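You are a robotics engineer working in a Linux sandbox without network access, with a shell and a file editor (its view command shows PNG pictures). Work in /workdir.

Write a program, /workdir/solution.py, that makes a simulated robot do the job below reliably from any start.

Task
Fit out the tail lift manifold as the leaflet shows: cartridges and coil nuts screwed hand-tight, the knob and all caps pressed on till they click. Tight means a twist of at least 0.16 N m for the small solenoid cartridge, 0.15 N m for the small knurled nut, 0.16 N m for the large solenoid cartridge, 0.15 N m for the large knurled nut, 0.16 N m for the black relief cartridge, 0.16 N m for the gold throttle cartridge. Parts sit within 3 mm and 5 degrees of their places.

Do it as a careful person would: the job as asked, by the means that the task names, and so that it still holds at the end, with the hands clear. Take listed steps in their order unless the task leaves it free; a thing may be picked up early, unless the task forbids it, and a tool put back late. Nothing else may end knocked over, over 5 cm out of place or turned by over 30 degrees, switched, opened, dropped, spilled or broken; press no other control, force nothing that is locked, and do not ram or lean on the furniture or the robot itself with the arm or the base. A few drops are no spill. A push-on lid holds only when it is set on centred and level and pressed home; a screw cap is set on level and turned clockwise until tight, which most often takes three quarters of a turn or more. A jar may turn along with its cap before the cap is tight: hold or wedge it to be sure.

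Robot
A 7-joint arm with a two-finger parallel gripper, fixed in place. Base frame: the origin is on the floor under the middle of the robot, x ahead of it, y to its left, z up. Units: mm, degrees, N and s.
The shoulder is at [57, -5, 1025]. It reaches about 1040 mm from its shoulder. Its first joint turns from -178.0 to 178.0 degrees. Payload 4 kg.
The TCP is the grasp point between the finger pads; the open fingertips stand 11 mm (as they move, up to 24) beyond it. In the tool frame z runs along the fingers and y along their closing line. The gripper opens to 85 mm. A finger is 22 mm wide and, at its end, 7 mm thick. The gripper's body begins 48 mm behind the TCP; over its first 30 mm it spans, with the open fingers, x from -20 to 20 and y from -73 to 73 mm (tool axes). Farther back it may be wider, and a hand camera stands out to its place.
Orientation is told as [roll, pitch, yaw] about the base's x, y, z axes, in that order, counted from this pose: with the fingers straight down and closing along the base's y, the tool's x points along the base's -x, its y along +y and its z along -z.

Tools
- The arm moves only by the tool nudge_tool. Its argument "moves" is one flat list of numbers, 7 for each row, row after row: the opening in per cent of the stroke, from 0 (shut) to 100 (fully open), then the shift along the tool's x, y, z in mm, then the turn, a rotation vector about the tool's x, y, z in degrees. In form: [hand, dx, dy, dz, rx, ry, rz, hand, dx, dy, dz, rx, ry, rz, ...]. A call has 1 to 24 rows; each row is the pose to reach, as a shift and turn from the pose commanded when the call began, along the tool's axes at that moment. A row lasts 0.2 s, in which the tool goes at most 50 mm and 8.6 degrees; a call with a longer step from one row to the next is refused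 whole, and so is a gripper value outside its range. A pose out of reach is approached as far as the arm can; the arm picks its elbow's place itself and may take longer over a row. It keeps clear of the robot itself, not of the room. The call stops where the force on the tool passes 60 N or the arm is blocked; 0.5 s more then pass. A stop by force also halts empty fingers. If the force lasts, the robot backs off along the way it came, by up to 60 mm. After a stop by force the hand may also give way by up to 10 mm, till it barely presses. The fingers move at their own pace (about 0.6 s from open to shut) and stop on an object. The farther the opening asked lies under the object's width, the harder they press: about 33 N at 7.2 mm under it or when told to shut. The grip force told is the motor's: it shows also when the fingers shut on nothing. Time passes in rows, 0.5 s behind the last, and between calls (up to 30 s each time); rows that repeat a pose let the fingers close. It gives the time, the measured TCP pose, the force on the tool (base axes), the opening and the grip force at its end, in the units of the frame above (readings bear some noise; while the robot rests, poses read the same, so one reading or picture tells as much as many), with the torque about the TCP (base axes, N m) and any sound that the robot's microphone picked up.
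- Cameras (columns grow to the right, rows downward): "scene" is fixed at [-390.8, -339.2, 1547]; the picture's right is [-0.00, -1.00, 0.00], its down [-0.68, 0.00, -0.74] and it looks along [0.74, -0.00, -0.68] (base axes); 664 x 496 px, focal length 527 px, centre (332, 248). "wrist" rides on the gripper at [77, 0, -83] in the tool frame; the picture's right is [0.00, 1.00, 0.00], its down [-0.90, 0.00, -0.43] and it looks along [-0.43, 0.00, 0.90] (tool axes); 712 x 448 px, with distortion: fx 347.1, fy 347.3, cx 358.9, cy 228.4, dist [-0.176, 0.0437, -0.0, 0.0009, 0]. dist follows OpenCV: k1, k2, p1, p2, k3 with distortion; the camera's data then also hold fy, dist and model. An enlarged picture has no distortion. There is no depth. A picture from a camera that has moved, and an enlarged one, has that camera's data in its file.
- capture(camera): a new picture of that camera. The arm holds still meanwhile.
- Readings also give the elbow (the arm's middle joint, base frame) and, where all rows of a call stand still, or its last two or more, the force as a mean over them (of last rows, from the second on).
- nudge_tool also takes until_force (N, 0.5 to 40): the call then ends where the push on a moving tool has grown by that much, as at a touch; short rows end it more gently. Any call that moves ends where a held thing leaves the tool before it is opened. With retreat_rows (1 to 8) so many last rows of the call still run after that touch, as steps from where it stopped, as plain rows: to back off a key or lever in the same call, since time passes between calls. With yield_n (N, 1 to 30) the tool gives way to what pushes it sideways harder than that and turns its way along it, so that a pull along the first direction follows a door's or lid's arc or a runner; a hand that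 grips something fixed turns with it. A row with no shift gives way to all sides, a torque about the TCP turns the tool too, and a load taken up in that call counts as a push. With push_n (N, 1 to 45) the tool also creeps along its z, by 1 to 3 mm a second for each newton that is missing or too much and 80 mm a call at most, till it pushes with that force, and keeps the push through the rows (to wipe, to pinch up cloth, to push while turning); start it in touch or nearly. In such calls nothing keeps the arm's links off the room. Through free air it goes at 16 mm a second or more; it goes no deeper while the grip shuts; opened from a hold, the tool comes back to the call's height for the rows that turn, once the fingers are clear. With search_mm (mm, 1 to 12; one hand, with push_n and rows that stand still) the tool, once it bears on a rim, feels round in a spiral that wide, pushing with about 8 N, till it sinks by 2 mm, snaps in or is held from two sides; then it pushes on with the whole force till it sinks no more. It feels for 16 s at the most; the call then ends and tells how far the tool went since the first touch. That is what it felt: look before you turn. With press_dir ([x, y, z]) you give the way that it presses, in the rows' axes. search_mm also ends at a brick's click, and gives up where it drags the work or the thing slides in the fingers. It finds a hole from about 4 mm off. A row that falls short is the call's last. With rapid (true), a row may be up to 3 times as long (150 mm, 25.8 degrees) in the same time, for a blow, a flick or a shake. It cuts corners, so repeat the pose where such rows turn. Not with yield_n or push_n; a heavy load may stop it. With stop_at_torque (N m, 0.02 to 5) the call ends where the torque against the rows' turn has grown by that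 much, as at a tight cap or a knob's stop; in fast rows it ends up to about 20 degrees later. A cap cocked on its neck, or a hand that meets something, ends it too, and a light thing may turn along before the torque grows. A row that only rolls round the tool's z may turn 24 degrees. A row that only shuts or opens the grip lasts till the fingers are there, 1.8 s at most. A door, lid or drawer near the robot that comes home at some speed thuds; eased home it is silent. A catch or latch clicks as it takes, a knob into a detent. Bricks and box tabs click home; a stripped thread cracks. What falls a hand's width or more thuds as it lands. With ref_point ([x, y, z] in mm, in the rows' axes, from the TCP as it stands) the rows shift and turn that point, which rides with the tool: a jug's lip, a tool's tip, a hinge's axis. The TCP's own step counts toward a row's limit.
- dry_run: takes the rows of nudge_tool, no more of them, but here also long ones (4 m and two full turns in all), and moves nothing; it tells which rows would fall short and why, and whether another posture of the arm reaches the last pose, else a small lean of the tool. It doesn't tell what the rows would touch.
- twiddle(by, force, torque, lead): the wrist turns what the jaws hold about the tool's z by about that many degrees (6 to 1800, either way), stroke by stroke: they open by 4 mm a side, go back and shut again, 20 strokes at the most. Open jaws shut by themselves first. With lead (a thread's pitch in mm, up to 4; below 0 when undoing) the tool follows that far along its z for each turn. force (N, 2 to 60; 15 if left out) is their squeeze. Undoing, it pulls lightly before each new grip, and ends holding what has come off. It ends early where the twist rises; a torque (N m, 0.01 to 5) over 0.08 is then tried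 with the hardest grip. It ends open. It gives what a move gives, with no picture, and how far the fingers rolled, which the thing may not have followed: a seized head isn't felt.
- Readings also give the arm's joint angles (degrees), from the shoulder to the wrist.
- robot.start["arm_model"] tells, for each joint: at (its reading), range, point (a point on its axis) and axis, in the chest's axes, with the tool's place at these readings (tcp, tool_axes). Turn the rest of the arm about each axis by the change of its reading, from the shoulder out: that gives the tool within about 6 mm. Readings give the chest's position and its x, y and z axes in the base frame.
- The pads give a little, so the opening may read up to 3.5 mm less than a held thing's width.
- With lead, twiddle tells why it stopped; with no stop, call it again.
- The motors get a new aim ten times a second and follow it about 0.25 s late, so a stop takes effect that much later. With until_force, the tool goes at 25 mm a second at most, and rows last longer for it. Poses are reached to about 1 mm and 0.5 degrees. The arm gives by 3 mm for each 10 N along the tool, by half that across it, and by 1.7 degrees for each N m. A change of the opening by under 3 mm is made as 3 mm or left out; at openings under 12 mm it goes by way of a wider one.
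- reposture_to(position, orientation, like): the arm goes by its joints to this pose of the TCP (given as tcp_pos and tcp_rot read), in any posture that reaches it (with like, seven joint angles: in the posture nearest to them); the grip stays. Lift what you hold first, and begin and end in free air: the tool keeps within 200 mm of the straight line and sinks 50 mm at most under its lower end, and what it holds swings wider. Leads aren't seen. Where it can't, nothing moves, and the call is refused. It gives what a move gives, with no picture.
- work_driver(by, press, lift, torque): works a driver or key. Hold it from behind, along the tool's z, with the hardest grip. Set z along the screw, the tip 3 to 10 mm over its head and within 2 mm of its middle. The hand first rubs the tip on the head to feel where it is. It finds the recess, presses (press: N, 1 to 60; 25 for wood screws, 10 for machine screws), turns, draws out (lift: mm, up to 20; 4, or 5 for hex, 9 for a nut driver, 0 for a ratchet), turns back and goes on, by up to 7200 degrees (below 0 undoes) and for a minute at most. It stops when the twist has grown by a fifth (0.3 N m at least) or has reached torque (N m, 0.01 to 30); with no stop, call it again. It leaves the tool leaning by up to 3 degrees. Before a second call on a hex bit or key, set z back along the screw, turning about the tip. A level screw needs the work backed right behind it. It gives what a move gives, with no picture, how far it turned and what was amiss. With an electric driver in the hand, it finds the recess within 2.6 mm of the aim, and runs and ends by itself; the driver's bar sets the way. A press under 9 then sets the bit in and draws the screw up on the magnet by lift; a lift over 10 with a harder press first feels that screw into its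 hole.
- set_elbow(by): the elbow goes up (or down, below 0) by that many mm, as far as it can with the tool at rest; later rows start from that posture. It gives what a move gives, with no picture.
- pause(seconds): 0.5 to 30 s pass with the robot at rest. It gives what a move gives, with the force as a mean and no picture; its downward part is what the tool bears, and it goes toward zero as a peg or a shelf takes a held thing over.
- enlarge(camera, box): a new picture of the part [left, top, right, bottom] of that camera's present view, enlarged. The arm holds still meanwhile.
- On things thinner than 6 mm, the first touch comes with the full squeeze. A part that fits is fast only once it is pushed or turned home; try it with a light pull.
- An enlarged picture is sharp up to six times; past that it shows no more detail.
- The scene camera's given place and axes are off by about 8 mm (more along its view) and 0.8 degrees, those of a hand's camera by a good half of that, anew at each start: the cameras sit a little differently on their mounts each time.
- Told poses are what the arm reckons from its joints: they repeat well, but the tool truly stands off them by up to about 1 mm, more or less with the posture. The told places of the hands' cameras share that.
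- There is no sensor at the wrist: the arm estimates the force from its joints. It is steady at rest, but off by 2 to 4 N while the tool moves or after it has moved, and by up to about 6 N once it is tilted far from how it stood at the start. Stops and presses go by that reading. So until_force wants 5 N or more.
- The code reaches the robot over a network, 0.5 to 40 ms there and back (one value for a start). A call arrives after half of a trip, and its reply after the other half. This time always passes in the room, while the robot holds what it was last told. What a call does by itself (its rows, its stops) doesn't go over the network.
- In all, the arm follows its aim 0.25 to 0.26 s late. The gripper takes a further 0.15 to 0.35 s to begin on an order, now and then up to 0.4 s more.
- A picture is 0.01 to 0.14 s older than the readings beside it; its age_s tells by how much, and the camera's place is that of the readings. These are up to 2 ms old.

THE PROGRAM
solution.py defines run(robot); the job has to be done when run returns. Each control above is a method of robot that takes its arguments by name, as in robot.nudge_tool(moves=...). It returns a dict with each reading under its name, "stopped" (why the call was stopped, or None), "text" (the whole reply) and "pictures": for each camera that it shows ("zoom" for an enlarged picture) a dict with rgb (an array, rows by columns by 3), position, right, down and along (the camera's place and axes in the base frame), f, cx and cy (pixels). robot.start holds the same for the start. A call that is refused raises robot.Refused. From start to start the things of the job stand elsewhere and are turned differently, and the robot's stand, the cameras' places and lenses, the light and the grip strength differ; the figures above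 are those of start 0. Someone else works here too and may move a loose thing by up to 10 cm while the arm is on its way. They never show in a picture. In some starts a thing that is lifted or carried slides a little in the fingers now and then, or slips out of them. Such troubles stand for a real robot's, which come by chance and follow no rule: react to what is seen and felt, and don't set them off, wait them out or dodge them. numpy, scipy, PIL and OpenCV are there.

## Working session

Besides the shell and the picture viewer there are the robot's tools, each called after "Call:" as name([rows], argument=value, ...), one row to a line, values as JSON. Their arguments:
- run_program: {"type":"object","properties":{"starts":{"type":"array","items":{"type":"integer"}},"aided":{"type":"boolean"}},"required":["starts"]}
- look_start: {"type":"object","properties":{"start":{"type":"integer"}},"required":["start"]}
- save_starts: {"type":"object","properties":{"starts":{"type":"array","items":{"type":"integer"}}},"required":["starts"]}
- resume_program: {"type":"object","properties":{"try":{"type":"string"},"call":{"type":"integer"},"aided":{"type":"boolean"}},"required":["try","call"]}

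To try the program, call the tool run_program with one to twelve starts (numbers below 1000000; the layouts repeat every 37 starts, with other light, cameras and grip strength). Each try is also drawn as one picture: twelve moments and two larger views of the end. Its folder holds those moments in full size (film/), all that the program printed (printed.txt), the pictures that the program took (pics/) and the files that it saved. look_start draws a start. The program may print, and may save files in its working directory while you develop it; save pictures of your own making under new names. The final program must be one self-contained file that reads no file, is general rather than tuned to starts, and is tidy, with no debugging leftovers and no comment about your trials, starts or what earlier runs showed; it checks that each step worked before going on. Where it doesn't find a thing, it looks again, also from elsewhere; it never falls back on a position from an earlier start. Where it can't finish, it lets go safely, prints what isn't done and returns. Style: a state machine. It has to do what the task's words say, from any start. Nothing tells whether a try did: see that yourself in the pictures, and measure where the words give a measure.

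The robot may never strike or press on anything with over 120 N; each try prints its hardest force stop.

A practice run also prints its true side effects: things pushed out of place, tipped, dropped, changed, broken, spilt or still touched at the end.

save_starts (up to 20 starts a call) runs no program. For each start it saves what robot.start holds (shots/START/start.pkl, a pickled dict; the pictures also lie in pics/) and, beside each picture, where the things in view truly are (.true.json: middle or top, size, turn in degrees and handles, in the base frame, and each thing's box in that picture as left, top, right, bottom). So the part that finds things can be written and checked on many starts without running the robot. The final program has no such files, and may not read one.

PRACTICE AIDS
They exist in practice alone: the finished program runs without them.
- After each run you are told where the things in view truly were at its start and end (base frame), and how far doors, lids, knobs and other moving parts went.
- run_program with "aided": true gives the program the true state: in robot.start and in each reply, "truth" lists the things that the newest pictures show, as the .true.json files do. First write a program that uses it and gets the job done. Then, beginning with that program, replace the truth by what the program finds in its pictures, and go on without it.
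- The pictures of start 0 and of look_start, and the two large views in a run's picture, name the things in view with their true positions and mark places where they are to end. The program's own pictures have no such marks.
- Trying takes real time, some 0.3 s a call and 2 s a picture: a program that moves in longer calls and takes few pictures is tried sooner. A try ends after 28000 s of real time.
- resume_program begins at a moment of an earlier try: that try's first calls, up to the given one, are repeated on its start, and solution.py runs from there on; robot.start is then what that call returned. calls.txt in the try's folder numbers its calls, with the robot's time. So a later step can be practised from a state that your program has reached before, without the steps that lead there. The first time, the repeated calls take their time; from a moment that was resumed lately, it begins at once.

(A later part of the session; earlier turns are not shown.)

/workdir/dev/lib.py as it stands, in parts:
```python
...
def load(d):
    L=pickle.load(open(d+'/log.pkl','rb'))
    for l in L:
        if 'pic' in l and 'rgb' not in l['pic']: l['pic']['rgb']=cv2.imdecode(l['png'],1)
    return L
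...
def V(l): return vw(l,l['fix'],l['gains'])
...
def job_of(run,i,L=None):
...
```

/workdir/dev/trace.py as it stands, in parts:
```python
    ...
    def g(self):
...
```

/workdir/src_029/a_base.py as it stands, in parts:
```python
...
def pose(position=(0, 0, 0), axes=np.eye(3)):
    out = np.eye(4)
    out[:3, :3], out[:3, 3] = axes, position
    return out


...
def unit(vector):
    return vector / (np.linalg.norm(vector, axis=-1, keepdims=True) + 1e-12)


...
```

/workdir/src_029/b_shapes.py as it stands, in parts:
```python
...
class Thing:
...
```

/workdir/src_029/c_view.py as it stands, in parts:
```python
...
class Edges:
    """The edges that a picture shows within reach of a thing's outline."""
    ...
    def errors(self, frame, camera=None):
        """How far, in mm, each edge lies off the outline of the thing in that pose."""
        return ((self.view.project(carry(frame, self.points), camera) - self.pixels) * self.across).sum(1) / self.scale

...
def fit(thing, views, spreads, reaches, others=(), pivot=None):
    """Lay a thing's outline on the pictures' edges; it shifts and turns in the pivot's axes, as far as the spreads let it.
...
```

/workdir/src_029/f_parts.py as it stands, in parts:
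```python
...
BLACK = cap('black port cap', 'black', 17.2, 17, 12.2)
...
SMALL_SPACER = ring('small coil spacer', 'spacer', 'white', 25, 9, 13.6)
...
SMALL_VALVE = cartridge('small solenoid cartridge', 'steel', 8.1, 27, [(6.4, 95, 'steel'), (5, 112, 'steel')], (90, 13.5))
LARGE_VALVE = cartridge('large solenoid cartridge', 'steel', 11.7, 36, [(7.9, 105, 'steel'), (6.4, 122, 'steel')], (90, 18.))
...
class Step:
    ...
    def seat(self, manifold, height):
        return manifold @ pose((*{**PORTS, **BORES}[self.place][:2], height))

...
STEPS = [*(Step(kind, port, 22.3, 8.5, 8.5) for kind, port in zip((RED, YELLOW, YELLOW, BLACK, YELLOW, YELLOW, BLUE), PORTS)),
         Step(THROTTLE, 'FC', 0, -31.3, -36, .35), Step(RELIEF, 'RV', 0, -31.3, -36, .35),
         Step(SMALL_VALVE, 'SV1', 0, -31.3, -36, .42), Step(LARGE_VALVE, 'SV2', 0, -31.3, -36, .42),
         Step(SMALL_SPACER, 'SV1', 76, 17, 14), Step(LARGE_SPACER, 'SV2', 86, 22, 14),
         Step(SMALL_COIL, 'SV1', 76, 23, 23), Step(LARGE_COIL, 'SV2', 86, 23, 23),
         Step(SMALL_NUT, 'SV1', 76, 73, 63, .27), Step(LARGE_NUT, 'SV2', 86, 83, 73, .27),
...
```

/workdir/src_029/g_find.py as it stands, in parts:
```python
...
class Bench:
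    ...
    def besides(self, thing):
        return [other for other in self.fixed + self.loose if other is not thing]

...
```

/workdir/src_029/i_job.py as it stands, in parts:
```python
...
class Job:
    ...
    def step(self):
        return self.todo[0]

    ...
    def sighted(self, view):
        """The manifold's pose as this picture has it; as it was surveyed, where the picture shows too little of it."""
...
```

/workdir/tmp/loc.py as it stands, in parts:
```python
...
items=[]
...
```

View /workdir/tmp/p.png

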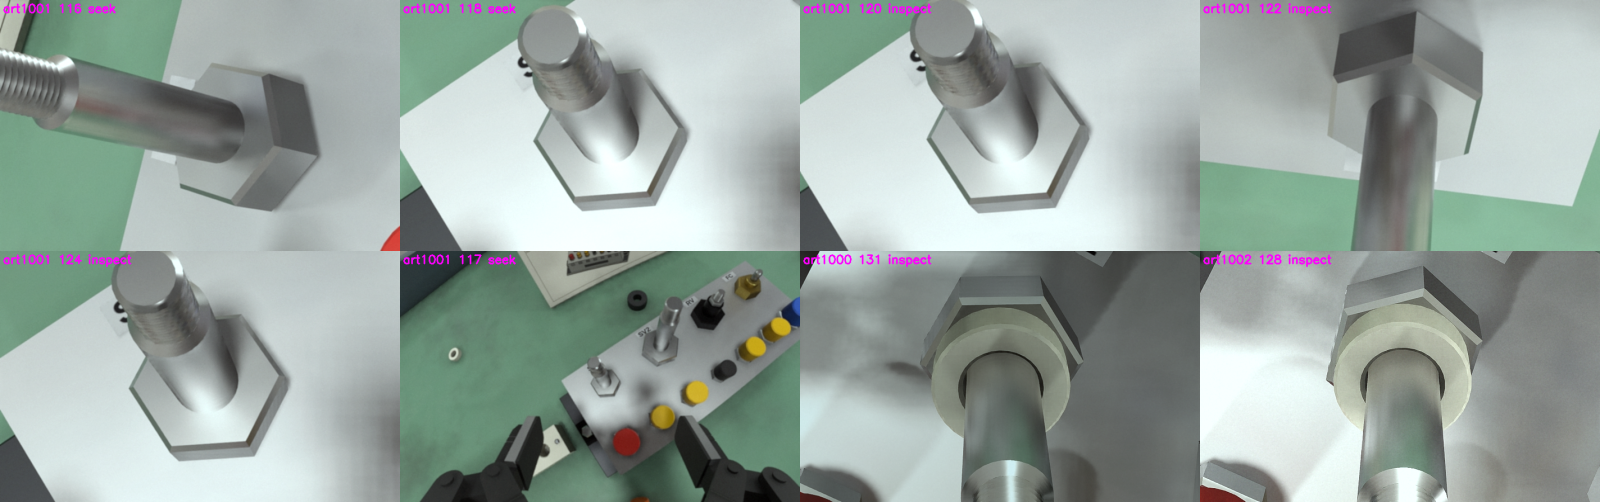

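```bash
cd /workdir && cat src/c_view.py; sed -n 1,175p src/g_find.py
```

```text
# ---------------------------------------------------------------- pictures

class View:
    """One picture with its camera; fix is the camera's true pose in the frame of its told pose."""

    def __init__(self, picture, fix=np.eye(4), gains=np.ones(3), blockers=()):
        self.picture, self.gains, self.blockers = picture, gains, list(blockers)
        self.size = np.array(np.shape(picture['rgb'])[1::-1])
        axes = np.array([picture['right'], picture['down'], picture['along']], float).T
        self.told = pose(picture['position'], Rotation.from_matrix(axes).as_matrix())
        self.frame = self.told @ fix
        self.focal = np.array([picture['f'], picture.get('fy', picture['f'])], float)
        self.centre = np.array([picture['cx'], picture['cy']], float)
        self.dist = np.array(picture.get('dist', np.zeros(5)), float)

    @cached_property
    def rgb(self):
        return np.asarray(self.picture['rgb'], np.float32) * np.float32(self.gains)

    @property
    def eye(self):
        return self.frame[:3, 3]

    def corrected(self, fix, gains):
        return View(self.picture, fix, gains, self.blockers)

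    def project(self, points, frame=None):
        local = carry(inverse(self.frame if frame is None else frame), points)
        flat = np.clip(local[..., :2] / np.maximum(local[..., 2:], 1.), -1.9, 1.9)
        if self.dist.any():
            k1, k2, p1, p2, _ = self.dist
            x, y, r2 = flat[..., 0], flat[..., 1], (flat ** 2).sum(-1)
            gain = 1 + k1 * r2 + k2 * r2 * r2
            flat = np.stack([x * gain + 2 * p1 * x * y + p2 * (r2 + 2 * x * x),
                             y * gain + 2 * p2 * x * y + p1 * (r2 + 2 * y * y)], -1)
        return flat * self.focal + self.centre

    def rays(self, pixels):
        flat = (np.atleast_2d(pixels) - self.centre) / self.focal
        if self.dist.any():
            flat = cv2.undistortPointsIter(flat[:, None], np.eye(3), self.dist, None, None, (3, 30, 1e-8))[:, 0]
        return np.c_[flat, np.ones(len(flat))] @ self.frame[:3, :3].T

    def on_level(self, pixels, z):
        rays = self.rays(pixels)
        return self.eye + rays * (z - self.eye[2]) / np.minimum(rays[:, 2:], -1e-3)

    def scale(self, point):
        """Pixels for each mm at that point."""
        return self.focal[0] / max((point - self.eye) @ self.frame[:3, 2], 1.)

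    def contains(self, pixels, border=1.):
        return ((pixels >= border) & (pixels <= self.size - 1 - border)).all(-1)

    def shows(self, points, others=()):
        """Which points lie in the picture with nothing known in front of them."""
        seen = self.contains(self.project(points), 3)
        for thing in (*self.blockers, *others):
            if seen.any():
                seen[seen] = ~thing.shape.hides(thing.frame, self.eye, points[seen])
        return seen

    def plan(self, frame, xs, ys):
        """The picture laid on the x-y plane of a frame, and the mask of what it covers."""
        x, y = np.meshgrid(xs, ys)
        pixels = self.project(carry(frame, np.stack([x, y, 0 * x], -1)))
        return sample(self.rgb, pixels), self.contains(pixels)


def sample(image, pixels):
    pixels = np.asarray(pixels, np.float32)
    return cv2.remap(image, pixels[..., 0], pixels[..., 1], cv2.INTER_LINEAR, borderMode=cv2.BORDER_REPLICATE)


def greenness(rgb):
    return np.log((rgb[..., 1] + 12) / np.sqrt((rgb[..., 0] + 12) * (rgb[..., 2] + 12)))


class Edges:
    """The edges that a picture shows within reach of a thing's outline."""

    def __init__(self, view, thing, reach, others=()):
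        self.view, self.scale = view, view.scale(thing.middle)
        spacing = max(thing.shape.radius / 28, 2 / self.scale)
        points, ways = thing.shape.outline(carry(inverse(thing.frame), view.eye), spacing)
        pixels = view.project(carry(thing.frame, points))
        along = view.project(carry(thing.frame, points + .1 * ways)) - pixels
        seen = view.shows(carry(thing.frame, points), others) & (np.linalg.norm(along, axis=1) > .02 * self.scale)
        self.count = int(seen.sum())
        self.rims = max((np.hypot(*points[seen, :2].T) < np.hypot(*points[:, :2].T).max() - 2).sum(), 10)
        points, pixels, along = points[seen], pixels[seen], unit(along[seen])
        across = along[:, ::-1] * (1, -1)
        blur = max(.7, .12 * self.scale)
        limit, step = max(reach * self.scale, 1.5), blur / 2
        offsets = np.arange(-limit - 3 * blur, limit + 3 * blur, step)
        found, strong = np.zeros(len(points)), np.zeros(len(points), bool)
        if len(points):
            lines = pixels[:, None] + offsets[:, None] * across[:, None]
            colours = np.mean([sample(view.rgb, lines + side * blur * along[:, None]) for side in (-1.3, 0, 1.3)], 0)
            slope = gaussian_filter1d(colours, 2, axis=1, order=1) * 5
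            light = slope.mean(2, keepdims=True)
            force = np.sqrt(light[..., 0] ** 2 + 4 * ((slope - light) ** 2).sum(2)) / (colours.mean((1, 2))[:, None] + 40)
            peaks = (force >= np.roll(force, 1, 1)) & (force > np.roll(force, -1, 1)) & (abs(offsets) < limit)
            best = (peaks * np.minimum(force, .3 + .3 * force) * np.exp(-.7 * (offsets / limit) ** 2)).argmax(1)
            before, peak, after = (force[np.arange(len(best)), best + side] for side in (-1, 0, 1))
            found = offsets[best] + step * (after - before) / np.maximum(4 * peak - 2 * before - 2 * after, 1e-6)
            strong = (best > 0) & (peak > .06)
        self.points, self.across = points[strong], across[strong]
        self.pixels = (pixels + found[:, None] * across)[strong]

    def errors(self, frame, camera=None):
        """How far, in mm, each edge lies off the outline of the thing in that pose."""
        return ((self.view.project(carry(frame, self.points), camera) - self.pixels) * self.across).sum(1) / self.scale

    def matches(self, frame):
        return int((abs(self.errors(frame)) < max(.5, .9 / self.scale)).sum())


def descend(errors, spreads, noise, start=None, steps=4):
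    """The values, each expected within its spread of zero, that make most of the errors small."""
    spreads = np.array(spreads, float)
    free = np.flatnonzero(spreads)
    values = np.zeros(len(spreads)) if start is None else start.copy()
    for _ in range(steps):
        error = errors(values)
        slope = np.array([errors(values + .01 * np.eye(len(values))[index]) - error for index in free]).T / .01
        scale = max(noise, 1.2 * np.median(abs(error))) if len(error) else noise
        weighted = slope.T / (scale ** 2 + error ** 2) / 4
        values[free] -= np.linalg.solve(weighted @ slope + np.diag(spreads[free] ** -2.),
                                        weighted @ error + values[free] / spreads[free] ** 2)
    return values


def fit(thing, views, spreads, reaches, others=(), pivot=None):
    """Lay a thing's outline on the pictures' edges; it shifts and turns in the pivot's axes, as far as the spreads let it.

    Gives the fitted thing and the share of its visible outline that the pictures bear out."""
    pivot = pose(thing.middle) if pivot is None else pivot
    within, values = inverse(pivot) @ thing.frame, np.zeros(6)
    for reach in reaches:
        found = [Edges(view, Thing(thing.shape, pivot @ twist(values) @ within), reach, others) for view in views]
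        values = descend(lambda six: np.concatenate([edges.errors(pivot @ twist(six) @ within) for edges in found]),
                         spreads, .15, values)
    frame = pivot @ twist(values) @ within
    matches = sum(edges.matches(frame) for edges in found)
    return Thing(thing.shape, frame, thing.kind), matches / max(sum(edges.count for edges in found), 20)


def support(thing, views, others):
    """How many points of a thing's outline the pictures bear out, less half of those that they do not."""
    found = [Edges(view, thing, 1, others) for view in views]
    return sum(3 * edges.matches(thing.frame) - edges.count for edges in found) / 2


# ---------------------------------------------------------------- finding the loose parts

BENCH_COLOUR = np.array([110, 150, 125])
LEVELS = BENCH + np.array([0, 8, 29, HEIGHT])
MISFIT = 4.
# Each paint's ranges of hue, saturation and brightness; the sides of neutral things take on the bench's green.
PAINTS = {'bench': [((198, 222), (.24, .4), (-.6, .3)), ((195, 230), (.2, .34), (-.9, -.25))],
          'red': [((-26, 6), (.3, 3), (-1.4, 1))],
          'orange': [((297, 325), (.45, 3), (-1.2, 1))],
          'yellow': [((264, 284), (.55, 3), (-.9, 1))],
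          'gold': [((250, 295), (.2, 1.1), (-1.6, 1))],
          'green': [((200, 224), (.55, 3), (-1.3, .5))],
          'blue': [((85, 150), (.3, 3), (-1.3, 1))],
          'white': [((0, 360), (0, .19), (-.3, 1)), ((195, 260), (0, .27), (-.8, -.2))],
          'steel': [((0, 360), (0, .17), (-1.3, 1)), ((190, 240), (0, .29), (-1.3, -.25))],
          'black': [((0, 360), (0, .17), (-3, -.15)), ((190, 240), (0, .3), (-3, -.65))]}
PAINTS['metal'] = PAINTS['white'] + PAINTS['steel'] + PAINTS['black']
PAINTS['coil'] = PAINTS['black'] + [((225, 270), (.15, .9), (-2, -.3))]


def balance(views):
    """The gains that give the bench its usual colour."""
    pixels = np.concatenate([view.rgb[::4, ::4].reshape(-1, 3) for view in views])
    return BENCH_COLOUR / np.median(pixels[(greenness(pixels) > .1) & (pixels[:, 1] > 60)], 0)


def bench_top(views, manifold, step=6.):
    """The outline of as much of the bench as the pictures show."""
    level = manifold @ pose((0, 0, -HEIGHT))
    xs, ys = np.arange(-900, 900, step), np.arange(-600, 600, step)
    plans = [view.plan(level, xs, ys) for view in views]
    green = np.any([covered & (misfit(tones_of(rgb), 'bench') < 2) for rgb, covered in plans], 0)
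    _, labels, sizes, _ = cv2.connectedComponentsWithStats(cv2.erode(np.uint8(green), np.ones((3, 3))))
    rows, columns = np.nonzero((labels > 0) & (sizes[labels, 4] > 60))
    return ConvexHull(carry(level, np.c_[xs[columns], ys[rows], 0 * rows])[:, :2]).equations


def beyond(top, points):
    """How far each point lies outside the bench's outline."""
    return (points[..., :2] @ top[:, :2].T + top[:, 2]).max(-1)


def tones_of(rgb):
    logs = np.log(rgb + 15)
    red, blue = logs[..., 0] - logs[..., 1], logs[..., 2] - logs[..., 1]
    return np.degrees(np.arctan2(blue, red)), np.hypot(red, blue), logs.max(-1) - np.float32(np.log(165))


def misfit(tones, paint):
    hue, saturation, light = tones
    least = np.full(hue.shape, MISFIT, np.float32)
    for hues, saturations, lights in PAINTS[paint]:
        turn = np.maximum(abs(wrap(hue - sum(hues) / 2)) - (hues[1] - hues[0]) / 2, 0) * saturation / 57.3
        least = np.minimum(least, (turn / .03) ** 2 + ((saturation - saturation.clip(*saturations)) / .03) ** 2
                           + ((light - light.clip(*lights)) / .12) ** 2)
    return least


class Chart:
    """A picture with, for each pixel, how badly the bench and the things known so far account for its colour."""

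    def __init__(self, view, top, things):
        self.view, self.misfits = view, {}
        self.tones = tones_of(cv2.GaussianBlur(view.rgb, (0, 0), .6))
        coarse = np.stack(np.meshgrid(*(np.arange(size // 8) * 8 + 3.5 for size in view.size)), -1)
        self.rays, floor = (np.float32(values).reshape(*coarse.shape[:2], 3) for values in
                            (view.rays(coarse.reshape(-1, 2)), view.on_level(coarse.reshape(-1, 2), BENCH)))
        self.tried = np.zeros(view.size[::-1], bool)
        self.depth = np.full(view.size[::-1], np.inf, np.float32)
        self.unexplained = np.float32(self.misfit('bench')) * (cv2.resize(beyond(top, floor), tuple(view.size)) < 0)
        for thing in (*view.blockers, *things):
            self.add(thing)

    @cached_property
    def ridges(self):
        """For each of eight directions, how clearly each pixel lies on an edge that runs that way."""
        logs = cv2.GaussianBlur(np.log(self.view.rgb + 25), (0, 0), .9)
        slopes = np.stack([cv2.Sobel(logs, -1, *order) for order in ((1, 0), (0, 1))], -1) / 8
        along = abs(slopes @ np.float32(circle(1, 0, 16)[:8, :2].T)).max(2)
        return cv2.dilate(np.clip((np.roll(along, 4, 2) - 1.5 * along) / .03, 0, 1), np.ones((3, 3)))

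    def traced(self, thing, shifts):
        """For each shift of a thing, the length of its outline that lies on edges, less half of what is in sight."""
        points, ways = thing.shape.outline(carry(inverse(thing.frame), self.view.eye), 4.)
        along = np.diff(self.view.project(carry(thing.frame, [points, points + .1 * ways])), axis=0)[0]
        sector = np.rint(np.arctan2(along[:, 1], along[:, 0]) * 8 / np.pi).astype(int) % 8
        spots = carry(thing.frame, points) + shifts[:, None]
        pixels = self.view.project(spots)
        x, y = np.moveaxis(np.clip(np.rint(pixels).astype(int), 0, self.view.size - 1), -1, 0)
        seen = self.view.contains(pixels) & (np.linalg.norm(spots - self.view.eye, axis=-1) < self.depth[y, x] + 3)
        return ((self.ridges[y, x, sector] - .5) * seen).sum(1)

    def misfit(self, paint):
        if paint not in self.misfits:
            values = misfit(self.tones, paint) if paint in PAINTS else np.zeros_like(self.depth)
            self.misfits[paint] = np.float16(np.minimum(values, self.misfit('bench') + 1.5) if paint == 'steel' else values)
        return self.misfits[paint]

    def cast(self, thing):
        """The window of the picture that a thing lies in, and there the depth of each of its solids."""
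        pixels = self.view.project(thing.cloud)
        pixels = pixels[self.view.contains(pixels, -40)]
        if not self.view.contains(pixels).any():
            return np.s_[:0, :0], []
        low, high = np.maximum(pixels.min(0) - 6, 0).astype(int), (pixels.max(0) + 7).astype(int)
        window, step = np.s_[low[1]:high[1], low[0]:high[0]], 1 + int(np.prod(high - low) ** .5 / 70)
        eye, (height, width) = carry(inverse(thing.frame), self.view.eye), self.depth[window].shape
        grid = np.stack(np.meshgrid(range(0, width, step), range(0, height, step)), -1) + low + (step - 1) / 2
        rays = unit(sample(self.rays, (grid - 3.5) / 8)) @ np.float32(thing.frame[:3, :3])
        depths = [solid.entry(eye, rays) for solid in thing.shape.solids]
        return window, [depth.repeat(step, 0).repeat(step, 1)[:height, :width] for depth in depths]

    def add(self, thing):
        window, depths = self.cast(thing)
        fringe = np.ones((1 + 2 * int(np.clip(1.5 * self.view.scale(thing.middle), 2, 4)),) * 2)
        for solid, depth in zip(thing.shape.solids, depths):
            self.depth[window] = np.minimum(self.depth[window], depth)
            covered = cv2.dilate(np.uint8(np.isfinite(depth)), fringe) > 0
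            self.unexplained[window] = np.minimum(self.unexplained[window],
                                                  np.where(covered, self.misfit(solid.colour)[window], MISFIT))

    def account(self, thing):
        """What a thing accounts for, and how much of it is in sight, in mm2."""
        window, depths = self.cast(thing)
        if not depths:
            return np.zeros(2)
        seen = np.min(depths, 0) < self.depth[window] + 3
        wrong = np.choose(np.argmin(depths, 0), [self.misfit(solid.colour)[window] for solid in thing.shape.solids])
        gain = (self.unexplained[window] - wrong)[seen].sum() / MISFIT
        return np.array([gain, seen.sum()]) / self.view.scale(thing.middle) ** 2

    def bare(self, thing):
        """How much of a thing's place shows the bare bench, and how much of it is in sight, in mm2."""
        window, depths = self.cast(thing)
        if not depths:
            return np.zeros(2)
        seen = np.min(depths, 0) < self.depth[window] + 3
        return np.array([(self.misfit('bench')[window][seen] < 1).sum(), seen.sum()]) / self.view.scale(thing.middle) ** 2

    def weigh(self, shape, frames, count=None):
        """Roughly what a shape would account for in each of these poses."""
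        points, normals, colours = (values[:count] for values in shape.patches)
        axes = frames[:, :3, :3].transpose(0, 2, 1)
        spots = points @ axes + frames[:, None, :3, 3]
        pixels, sight = self.view.project(spots), self.view.eye - spots
        distance = np.linalg.norm(sight, axis=-1)
        area = np.maximum(((normals @ axes) * sight).sum(-1) / distance, 0) * len(shape.patches[0]) / len(points)
        x, y = np.moveaxis(np.clip(np.rint(pixels).astype(int), 0, self.view.size - 1), -1, 0)
        area *= self.view.contains(pixels) & (distance < self.depth[y, x] + 3)
        gain = self.unexplained[y, x]
        for colour in set(colours):
            gain[:, colours == colour] -= self.misfit(colour)[y[:, colours == colour], x[:, colours == colour]]
        return (gain * area).sum(1) / MISFIT

    def stain(self):
        """The largest patch that is not accounted for and not yet looked into: its size in mm2 and its pixels."""
        mask = cv2.morphologyEx(np.uint8((self.unexplained > 2.5) & ~self.tried), cv2.MORPH_OPEN, np.ones((3, 3)))
        count, labels, stats, centres = cv2.connectedComponentsWithStats(mask)
        if count < 2:
            return 0., None
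        spots = self.view.on_level(centres[1:], BENCH + 15)
        sizes = [area / self.view.scale(spot) ** 2 for area, spot in zip(stats[1:, 4], spots)]
        return max(sizes), np.argwhere(labels == 1 + np.argmax(sizes))[:, ::-1]


def weigh(charts, shape, frames, count=None):
    return sum(chart.weigh(shape, np.array(frames), count) for chart in charts)


def account(charts, thing):
    return sum(chart.account(thing) for chart in charts)
```

```bash
cd /workdir && export OMP_NUM_THREADS=1 OPENBLAS_NUM_THREADS=1; cat > tmp/g1.py <<'E'
exec(open('/workdir/dev/lib.py').read())
def score(J,step,close,view):
    part=Thing(step.kind.shape,step.seat(J.manifold,step.home),step.kind); J.todo=[step]
    J.bench.fitted={s:t for s,t in J.bench.fitted.items() if s is not step}; others=J.bench.besides(part)
    home=step.seat(J.sighted(view),step.home)
    gs=[Thing(part.shape,home@pose((0,0,l)),part.kind) for l in (0,3,6,10)]
    seen,share=max((fit(g,[close],(.4,.4,1.5,1,1,5),(2,1,.6),others,g.frame) for g in gs),key=lambda r:r[1]-(r[0].frame[2,3]-home[2,3])/200)
    e=Edges(close,seen,.6,others); tight=(abs(e.errors(seen.frame))<.25).sum()/max(e.count,20)
    sl=unit(close.eye-seen.middle)[2]
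    return f'{share:.2f}/{tight:.2f}/{np.degrees(np.arccos(sl)):.0f}'
out={}
for run in sorted(glob.glob('runs/030_start*'))+sorted(glob.glob('runs/026_start*'))[:6]:
    L=load(run); name=run[5:]
    for i,l in enumerate(L):
        if l['zoom'] is None or l['tag'] not in('inspect','seek') or l['step']<0: continue
        s=STEPS[l['step']]
        if s.kind.family=='spacer': key=('FALSE' if name=='030_start1001' and s.kind is SMALL_SPACER else 'true',s.kind.name)
        elif s.kind in (SMALL_VALVE,LARGE_VALVE): s=STEPS[l['step']+2]; key=('bare',s.kind.name)
        elif s.kind.family=='coil': s=STEPS[l['step']+2]; key=('bare',s.kind.name)
        elif s.kind.family=='nut' or s.kind in (BLACK,): key=('true',s.kind.name)
        else: continue
        J=job_of(name,i,L); out.setdefault(key,[]).append(score(J,s,V(l),V(L[i-1])))
for k in sorted(out): print(k,' '.join(sorted(out[k])))
E
python tmp/g1.py; sed -n 175,412p src/g_find.py
```

```text
def nudged(frame, middle, shifts, turns):
    """The pose shifted on its level and turned about the upright through a point, in all these ways."""
    frames = np.array([pose(middle, rot('z', turn)) @ pose(-middle) @ frame for turn in turns]).repeat(len(shifts), 0)
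    frames[:, :2, 3] += np.tile(np.array(shifts)[:, :2], (len(turns), 1))
    return frames


def likeliest(charts, view, pixels, kind, tilt, bench):
    """The part of that kind, resting in that way behind these pixels of a view, that accounts for the most."""
    turns = range(0, 360, 15) if tilt == 90 else (0,)
    frames, step, slack = [], 5. if len(turns) > 1 else 3., 12 * (tilt != 90 and kind.length > 30)
    for level in LEVELS:
        frame = kind.resting(0, 0, level, tilt, 0).frame
        spots = view.on_level(pixels[::len(pixels) // 400 + 1], carry(frame, (0, 0, kind.length / 2))[2])
        spots = np.unique(np.rint((spots[:, None] + circle(slack, 0, 8)).reshape(-1, 3) / step), axis=0) * step
        spots = spots[(bench.level_at(spots) == level) & (beyond(bench.top, spots) < 10)]
        frames.extend(nudged(frame, np.zeros(3), spots, turns))
    if kind.family == 'cartridge' and tilt == 0:
        frames.extend(bench.manifold @ RACK_PLACE @ pose((x, y, -23)) for x, y, *_ in RACK.holes)
    if not frames:
        return None
    frames = np.array(frames)[np.argsort(-weigh(charts, kind.core, frames, 32))[:50]]
    frame = frames[weigh(charts, kind.core, frames).argmax()]
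    for step in (3, 2, 1):
        frames = nudged(frame, carry(frame, (0, 0, kind.length / 2)), step * np.array(list(product((0, -1, 1), repeat=2))),
                        (0, -3 * step, 3 * step)[:len(turns)])
        frame = frames[weigh(charts, kind.core, frames).argmax()]
    return Thing(kind.core, frame, kind)


def grounded(thing):
    """The part raised or lowered till it rests on the nearest of the level surfaces."""
    rises = LEVELS - thing.bottom
    return thing.moved(rises[abs(rises).argmin()] * UP)


def settle(thing, views, others, reaches=(3, 1.5, 1)):
    """Fit a resting part by its edges; a lying cartridge may lean on something."""
    across = unit(np.cross(UP, thing.frame[:3, 2])) if thing.lying else np.array([0., 1., 0.])
    pivot = pose(carry(thing.frame, (0, 0, thing.kind.length / 2)), np.c_[np.cross(across, UP), across, UP])
    if thing.lying and thing.kind.family == 'cartridge':
        thing = grounded(fit(grounded(thing), views, (3, 3, .5, 0, 1, 8), reaches, others, pivot)[0])
    turns = thing.lying or thing.kind.family == 'cartridge'
    return fit(thing, views, (3, 3, .2, 0, 0, 8 * turns), reaches, others, pivot)


def plugged(coil, views, others, span):
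    """The coil turned about its axis, by no more than the span, so that its plug best matches the pictures."""
    for step, limit in ((3, span), (.5, 2)):
        coils = [Thing(coil.kind.shape, coil.frame @ spun(turn), coil.kind) for turn in np.arange(-limit, limit + .1, step)]
        merits = [support(other, views, others) for other in coils]
        peaks = gaussian_filter1d(merits, 1.3 / step, mode='nearest') - gaussian_filter1d(merits, 21 / step, mode='wrap')
        coil = coils[np.argmax(peaks - [100 * (other.bottom < coil.bottom - 3) for other in coils])]
    return coil


def flanked(coil, view):
    """The coil turned a little, so that its plug's flanks lie on the clearest edges of a picture from above."""
    kind, frames = coil.kind, [coil.frame @ spun(turn) for turn in np.arange(-7, 7.1, .25)]
    spots = list(product((-9.6, -8.1, 8.1, 9.6), kind.girth - np.arange(2, 11), (kind.length / 2 + 7.5,)))
    pixels = view.project([carry(frame, spots) for frame in frames])
    logs = np.log(sample(view.rgb, pixels) + 20).reshape(len(frames), 2, 2, -1, 3)
    steps = np.linalg.norm(np.median(logs[:, :, 0] - logs[:, :, 1], 2), axis=-1)
    return Thing(kind.shape, frames[gaussian_filter1d(np.sqrt(steps).sum(1), 3, mode='nearest').argmax()], kind)


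def postures(thing, view, others):
    """The ways in which a part might rest where a picture shows it: on the level, or on what stands there."""
    kind, level = thing.kind, grounded(thing).bottom
    for tilt, turn in [(0, 0), *product((90,), range(0, 180, 20))]:
        height = carry(kind.resting(0, 0, level, tilt, turn).frame, (0, 0, kind.length / 2))[2]
        x, y, _ = view.on_level(view.project(thing.middle), height)[0]
        guess = Thing(kind.core, kind.resting(x, y, level, tilt, turn).frame, kind)
        yield guess
        perches = (guess.moved(rise * unit(view.eye - guess.middle)) for rise in range(0, 30, 2))
        perch = next((perch for perch in perches if not any(perch.meets(other) for other in others)), guess)
        if perch.bottom > level + 3:
            yield perch


def resolve(thing, charts, others, any_way=False):
    """Settle what a rough search leaves open: which way a part lies and how far along, or where a coil's plug points.

    Gives the part and the share of its outline that the pictures bear out."""
    kind, views = thing.kind, [chart.view for chart in charts]
    thing, share = settle(Thing(kind.core, thing.frame, kind), views, others, (5, 3, 1.5))
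    found = [(thing, share)]
    if kind.family == 'cartridge' and thing.lying:
        middle, along = carry(thing.frame, (0, 0, kind.length / 2)), heading(thing.frame[:3, 2])
        for turn, slope in product((0, 180), (0, 11, -9)):
            frame = pose(middle, rot('z', along + turn) @ rot('y', kind.lying[0] + slope))
            guesses = [Thing(kind.shape, frame @ pose((0, 0, shift - kind.length / 2)), kind) for shift in range(-24, 25, 4)]
            guesses = [guess.moved((thing.bottom - guess.bottom) * UP) for guess in guesses]
            found.append(settle(max(guesses, key=lambda guess: account(charts, guess)[0]), views, others))
    elif kind.family != 'cartridge' and any_way and share < kind.likeness + .18:
        found += [settle(guess, views, others, (4, 2, 1.5)) for guess in postures(thing, views[0], others)]
    thing, share = max(found, key=lambda result: max(account(charts, result[0])[0], kind.area / 4) * result[1]
                       * (1 - abs(tilt_of(result[0].frame) - kind.lying[0]) / 120 * (kind.family == 'cartridge')))
    if any_way and share < kind.likeness + .05 and len(views) > 1:
        askew, better = fit(thing, views, (2, 2, 3, 8, 8, 8), (4, 3, 2, 1.5), others)
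        if better > share + .15 and askew.bottom > BENCH - 2:
            thing, share = askew, better
    return settle(plugged(thing, views, others, 180), views, others, (1,)) if kind.family == 'coil' else (thing, share)


def readings(charts, chart, size, pixels, kinds, bench, any_way):
    """What a patch of a picture may be: for each kind that fits it, a merit and the part."""
    around = chart.view.on_level(pixels.mean(0), BENCH + 15) + circle(20, 0, 12)
    charts = sorted(charts, key=lambda other: -other.view.shows(around, bench.fixed[:1]).sum() * other.view.scale(around[0])
                    - 1000 * (other is chart))[:3]
    guesses = []
    for kind in kinds:
        colours = np.min([chart.misfit(solid.colour)[pixels[:, 1], pixels[:, 0]] for solid in kind.shape.solids], 0)
        if (colours < 2).mean() * size > .1 * kind.area:
            guesses += [likeliest(charts, chart.view, pixels, kind, tilt, bench) for tilt in kind.tilts(any_way)]
    guesses = [(account(charts, thing)[0], thing) for thing in guesses if thing]
    found = {}
    for gain, thing in guesses:
        if gain > max(.6 * max(gain for gain, _ in guesses), .2 * thing.kind.area):
            thing, share = resolve(thing, charts, bench.fixed, any_way)
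            gain, area = account(charts, thing)
            if (share > .56 * thing.kind.likeness and bench.level_at(thing.middle[None])[0]
                    and gain * share > max(.12 * area + .05 * thing.kind.area, found.get(thing.kind, (0,))[0])):
                found[thing.kind] = (gain * share, thing)
                thing.share = share
    return found


def search(charts, wanted, bench, any_way):
    """Parts of the wanted kinds where the pictures show something that is not accounted for."""
    objects = []
    for _ in range(3 * len(wanted) + 6):
        (size, pixels), chart = max(((chart.stain(), chart) for chart in charts), key=lambda item: item[0][0])
        if size < .3 * min(kind.area for kind in wanted):
            break
        found = readings(charts, chart, size, pixels, dict.fromkeys(wanted), bench, any_way)
        if found:
            objects.append(found)
            for other in charts:
                other.add(max(found.values(), key=lambda item: item[0])[1])
        else:
            chart.tried[pixels[:, 1], pixels[:, 0]] = True
    merits = np.array([[found.get(kind, (0,))[0] for kind in wanted] for found in objects]).reshape(-1, len(wanted))
    return [objects[row][wanted[column]][1] for row, column in zip(*linear_sum_assignment(merits, maximize=True))
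            if merits[row, column]]


def rummage(charts, kind, bench):
    """A part of that kind on the manifold or the rack, where only its edges set it off; or None."""
    grid = np.array(list(product(np.arange(-432, 174, 2.5), np.arange(-64, 65, 2.5), (0,))))
    spots, guesses = carry(bench.manifold, grid), []
    spots[:, 2] = bench.level_at(spots)
    cells = np.c_[(grid[:, :2] + (0, 65)) // 65, spots[:, 2]]
    turns = np.arange(0, 360, 7.5) if kind.family == 'cartridge' else range(0, 180, 20)
    for cell in np.unique(cells[spots[:, 2] > BENCH], axis=0):
        members = spots[(cells == cell).all(1)]
        centre = members.mean(0)
        best = sorted(charts, key=lambda chart: -chart.view.shows(members[::9] + 8 * UP, bench.fixed[:1]).mean()
                      * chart.view.scale(centre))[:3]
        for tilt, turn in [(0, 0), *product((90,), turns)]:
            thing = Thing(kind.core, kind.resting(*centre, tilt, turn).frame, kind)
            merits = sum(chart.traced(thing, members - centre) for chart in best)
            guesses.append((merits.max(), thing.moved(members[merits.argmax()] - centre), best))
    found = []
    for _, thing, best in sorted(guesses, key=lambda guess: -guess[0])[:40]:
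        if len(found) < 8 and not any(thing.meets(other, 4) for other in bench.fixed + bench.loose):
            thing, share = resolve(thing, best, bench.fixed)
            gain, area = account(best, thing)
            found.append((share + min(gain, 0) / max(area, 1), thing))
    share, thing = max(found, key=lambda result: result[0], default=(0, None))
    return thing if share > kind.likeness else None


def flipped(thing):
    return Thing(thing.shape, thing.frame @ pose((0, 0, thing.kind.length), rot('y', 180)), thing.kind)


def hollow(view, cap, others):
    """What share of the rim of a cap's mouth a picture shows at the end that faces the camera."""
    if carry(inverse(cap.frame), view.eye)[2] > 0:
        cap = flipped(cap)
    edges = Edges(view, cap, 1, others)
    return (np.hypot(*edges.points[:, :2].T) < cap.kind.girth - 2).sum() / edges.rims


class Bench:
    """What is known to stand on the bench."""

    def __init__(self, manifold, leaflet, top):
        self.manifold, self.top, self.loose, self.fitted = manifold, top, [], {}
        self.tumbled = {TAMPER}     # the kinds that may be lying any way up
        self.block, self.plate, self.rack = Thing(BLOCK, manifold), Thing(PLATE, manifold), Thing(RACK, manifold @ RACK_PLACE)
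        self.furniture = [self.block, self.plate, self.rack, *(Thing(shape, manifold) for shape in NIPPLES),
                          Thing(LEAFLET, leaflet @ LEAFLET_LEAN), Thing(LEAFLET_STAND, leaflet)]

    @property
    def fixed(self):
        return self.furniture + list(self.fitted.values())

    def besides(self, thing):
        return [other for other in self.fixed + self.loose if other is not thing]

    def level_at(self, points):
        """The height of what a part would rest on at each point; 0 behind the leaflet."""
        x, y, _ = carry(inverse(self.furniture[-1].frame), points).T
        level = np.where((abs(x) < 225) & (y > 0), 0, BENCH)
        for thing, height in zip((self.plate, self.rack, self.block), LEVELS[1:]):
            local = carry(inverse(thing.frame), points)
            level[(abs(local[:, :2]) < thing.shape.corners[:, :2].max(0)).all(1)] = height
        return level

    def update(self, views, kinds, any_way=False):
        """Bring the loose parts up to date with new pictures; kinds lists all that should be lying about."""
        charts, unsure, wanted = [Chart(view, self.top, self.fixed) for view in views], [], list(kinds)
        for thing in sorted(self.loose, key=lambda thing: np.linalg.norm(thing.middle - views[0].eye)):
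            bare, area = sum(chart.bare(thing) for chart in charts)
            if area > .15 * thing.kind.area and bare > .8 * area:
                self.loose.remove(thing)
                continue
            if area > .5 * thing.kind.area:
                settled, share = settle(thing, views, self.besides(thing))
                if share < .4:
                    unsure.append(thing)
                    continue
                thing.frame = settled.frame if share > .6 else thing.frame
                wanted.remove(thing.kind)
            for chart in charts:
                chart.add(thing)
        for new in search(charts, wanted, self, any_way) if wanted else ():
            alike = [thing for thing in self.loose if thing.kind is new.kind]
            new.sure = not any_way and new.kind not in self.tumbled
            if len(alike) < kinds.count(new.kind):
                self.loose.append(new)
                continue
            old = min(alike, key=lambda thing: np.linalg.norm(thing.middle - new.middle) - 200 * (thing in unsure))
            if np.linalg.norm(old.middle - new.middle) < 130 and new.share > .5:
                old.frame, old.sure = new.frame, new.sureTraceback (most recent call last):
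  File "/workdir/tmp/g1.py", line 13, in <module>
    L=load(run); name=run[5:]
  File "<string>", line 6, in load
FileNotFoundError: [Errno 2] No such file or directory: 'runs/026_start25/log.pkl'
```

```bash
cd /workdir && export OMP_NUM_THREADS=1 OPENBLAS_NUM_THREADS=1; df -h /workdir | tail -1; ls runs/*/log.pkl | cut -d/ -f2 | cut -d_ -f1 | uniq -c; sed -i "s|sorted(glob.glob('runs/026_start\*'))\[:6\]|[os.path.dirname(f) for f in sorted(glob.glob('runs/02[689]_start*/log.pkl'))]|" tmp/g1.py; python tmp/g1.py
```

```text
/dev/vda        252G   17G   65G  21% /
      1 004
      1 005
      1 007
      1 008
      1 009
      3 011
     10 013
      1 014
      6 017
      1 018
      1 019
      8 020
     12 021
      4 022
      7 023
      6 024
     12 025
      6 026
     10 028
      8 029
     10 030
('FALSE', 'small coil spacer') 0.40/0.28/45 0.43/0.29/46 0.43/0.29/46 0.44/0.29/42 0.45/0.25/42 0.46/0.25/42 0.46/0.29/42 0.47/0.26/43 0.59/0.32/15 0.60/0.32/15 0.61/0.31/15 0.61/0.32/15 0.62/0.31/15 0.62/0.32/15 0.62/0.32/15 0.62/0.33/15 0.62/0.39/15 0.63/0.33/15 0.64/0.36/15 0.65/0.35/15
('bare', 'large coil spacer') 0.11/0.09/7 0.14/0.09/23 0.17/0.15/7 0.18/0.14/6 0.19/0.13/7 0.20/0.13/9 0.20/0.15/8 0.21/0.12/5 0.21/0.14/5 0.22/0.16/7 0.22/0.18/6 0.22/0.18/8 0.23/0.18/6 0.23/0.19/6 0.23/0.19/7 0.24/0.16/7 0.24/0.17/7 0.24/0.19/7 0.24/0.23/7 0.25/0.14/7 0.25/0.20/6 0.25/0.21/7 0.26/0.19/7 0.27/0.17/8 0.27/0.18/6 0.29/0.13/45 0.29/0.18/6 0.29/0.21/7 0.30/0.23/6 0.31/0.24/6 0.33/0.22/7 0.36/0.28/5 0.38/0.24/8 0.38/0.26/7 0.40/0.33/8 0.41/0.26/8
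('bare', 'large knurled nut') 0.20/0.13/13 0.22/0.17/13 0.24/0.16/13 0.26/0.14/13 0.27/0.19/13 0.28/0.08/13 0.29/0.22/12 0.30/0.22/13 0.31/0.21/11 0.34/0.18/10 0.35/0.13/11 0.37/0.22/12 0.37/0.23/13 0.41/0.23/12 0.41/0.26/14 0.51/0.24/11 0.97/0.81/13 0.97/0.83/12 0.97/0.88/12 0.97/0.88/13 0.97/0.89/13 0.97/0.90/12 0.98/0.86/11 0.98/0.86/14 0.98/0.87/13 0.98/0.90/14 0.98/0.91/13 0.99/0.92/11 0.99/0.92/11 0.99/0.92/12 0.99/0.93/11 1.00/0.93/13
('bare', 'small coil spacer') 0.40/0.24/46 0.43/0.27/44 0.51/0.36/24 0.67/0.40/8 0.68/0.44/6 0.70/0.45/7 0.70/0.48/7 0.70/0.49/8 0.71/0.46/7 0.72/0.39/6 0.72/0.46/7 0.72/0.48/7 0.73/0.45/7 0.74/0.49/6 0.75/0.54/6 0.76/0.48/7 0.77/0.51/6 0.78/0.52/6 0.80/0.50/7 0.81/0.53/6
('bare', 'small knurled nut') 0.20/0.11/12 0.21/0.15/19 0.29/0.21/13 0.30/0.18/14 0.30/0.21/13 0.30/0.22/13 0.34/0.22/12 0.34/0.26/12 0.35/0.20/11 0.36/0.20/13 0.36/0.21/13 0.36/0.22/11 0.37/0.20/10 0.37/0.23/11 0.39/0.27/12 0.41/0.28/11 0.41/0.29/12 0.42/0.23/11 0.91/0.63/11 0.91/0.73/11 0.93/0.73/11 0.96/0.60/10 0.96/0.73/11 0.96/0.76/12 0.96/0.77/13 0.97/0.85/11 0.97/0.85/13 0.98/0.69/12 0.98/0.79/13 0.98/0.87/13 0.98/0.88/13 0.98/0.88/13 0.98/0.89/12 0.98/0.89/13
('true', 'black port cap') 1.00/0.93/14 1.00/0.96/33 1.00/0.97/31 1.00/0.97/33 1.00/0.98/31 1.00/0.98/31 1.00/0.99/31 1.00/0.99/31 1.00/0.99/32 1.00/1.00/26 1.00/1.00/29 1.00/1.00/30 1.00/1.00/31 1.00/1.00/32 1.00/1.00/32 1.00/1.00/33
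('true', 'large coil spacer') 0.78/0.64/63 0.94/0.81/27 0.94/0.84/26 0.94/0.86/26 0.95/0.82/28 0.95/0.92/24 0.96/0.81/25 0.96/0.81/28 0.96/0.88/27 0.96/0.88/28 0.96/0.92/26 0.97/0.84/27 0.97/0.85/29 0.97/0.86/27 0.97/0.87/24 0.97/0.88/28 0.98/0.82/27 0.98/0.84/28 0.98/0.85/25 0.98/0.92/26 0.99/0.80/27 0.99/0.83/28 0.99/0.86/29 0.99/0.86/30 0.99/0.90/27 0.99/0.92/26 0.99/0.92/26 0.99/0.97/30 1.00/0.87/27 1.00/0.88/28 1.00/0.91/28 1.00/0.96/25 1.00/0.96/25
('true', 'large knurled nut') 0.91/0.73/28 0.93/0.71/31 0.93/0.78/32 0.93/0.79/31 0.94/0.78/30 0.95/0.73/29 0.95/0.84/30 0.95/0.84/31 0.96/0.84/30 0.96/0.84/31 0.97/0.75/31 0.98/0.84/30 0.98/0.85/30 0.98/0.86/31 1.00/0.84/31 1.00/0.87/31
('true', 'small coil spacer') 0.90/0.77/28 0.90/0.91/26 0.91/0.82/27 0.93/0.81/29 0.93/0.82/28 0.95/0.86/28 0.96/0.80/29 0.96/0.81/28 0.96/0.83/27 0.96/0.84/29 0.96/0.85/27 0.97/0.89/28 0.97/0.91/26 0.99/0.84/26 1.00/0.93/28
('true', 'small knurled nut') 0.96/0.82/30 0.96/0.85/31 0.97/0.76/29 0.97/0.78/30 0.97/0.86/31 0.98/0.87/30 0.99/0.80/29 0.99/0.80/31 0.99/0.84/30 0.99/0.85/30 0.99/0.85/31 0.99/0.85/32 0.99/0.85/32 0.99/0.85/32 0.99/0.86/31 1.00/0.69/31
```

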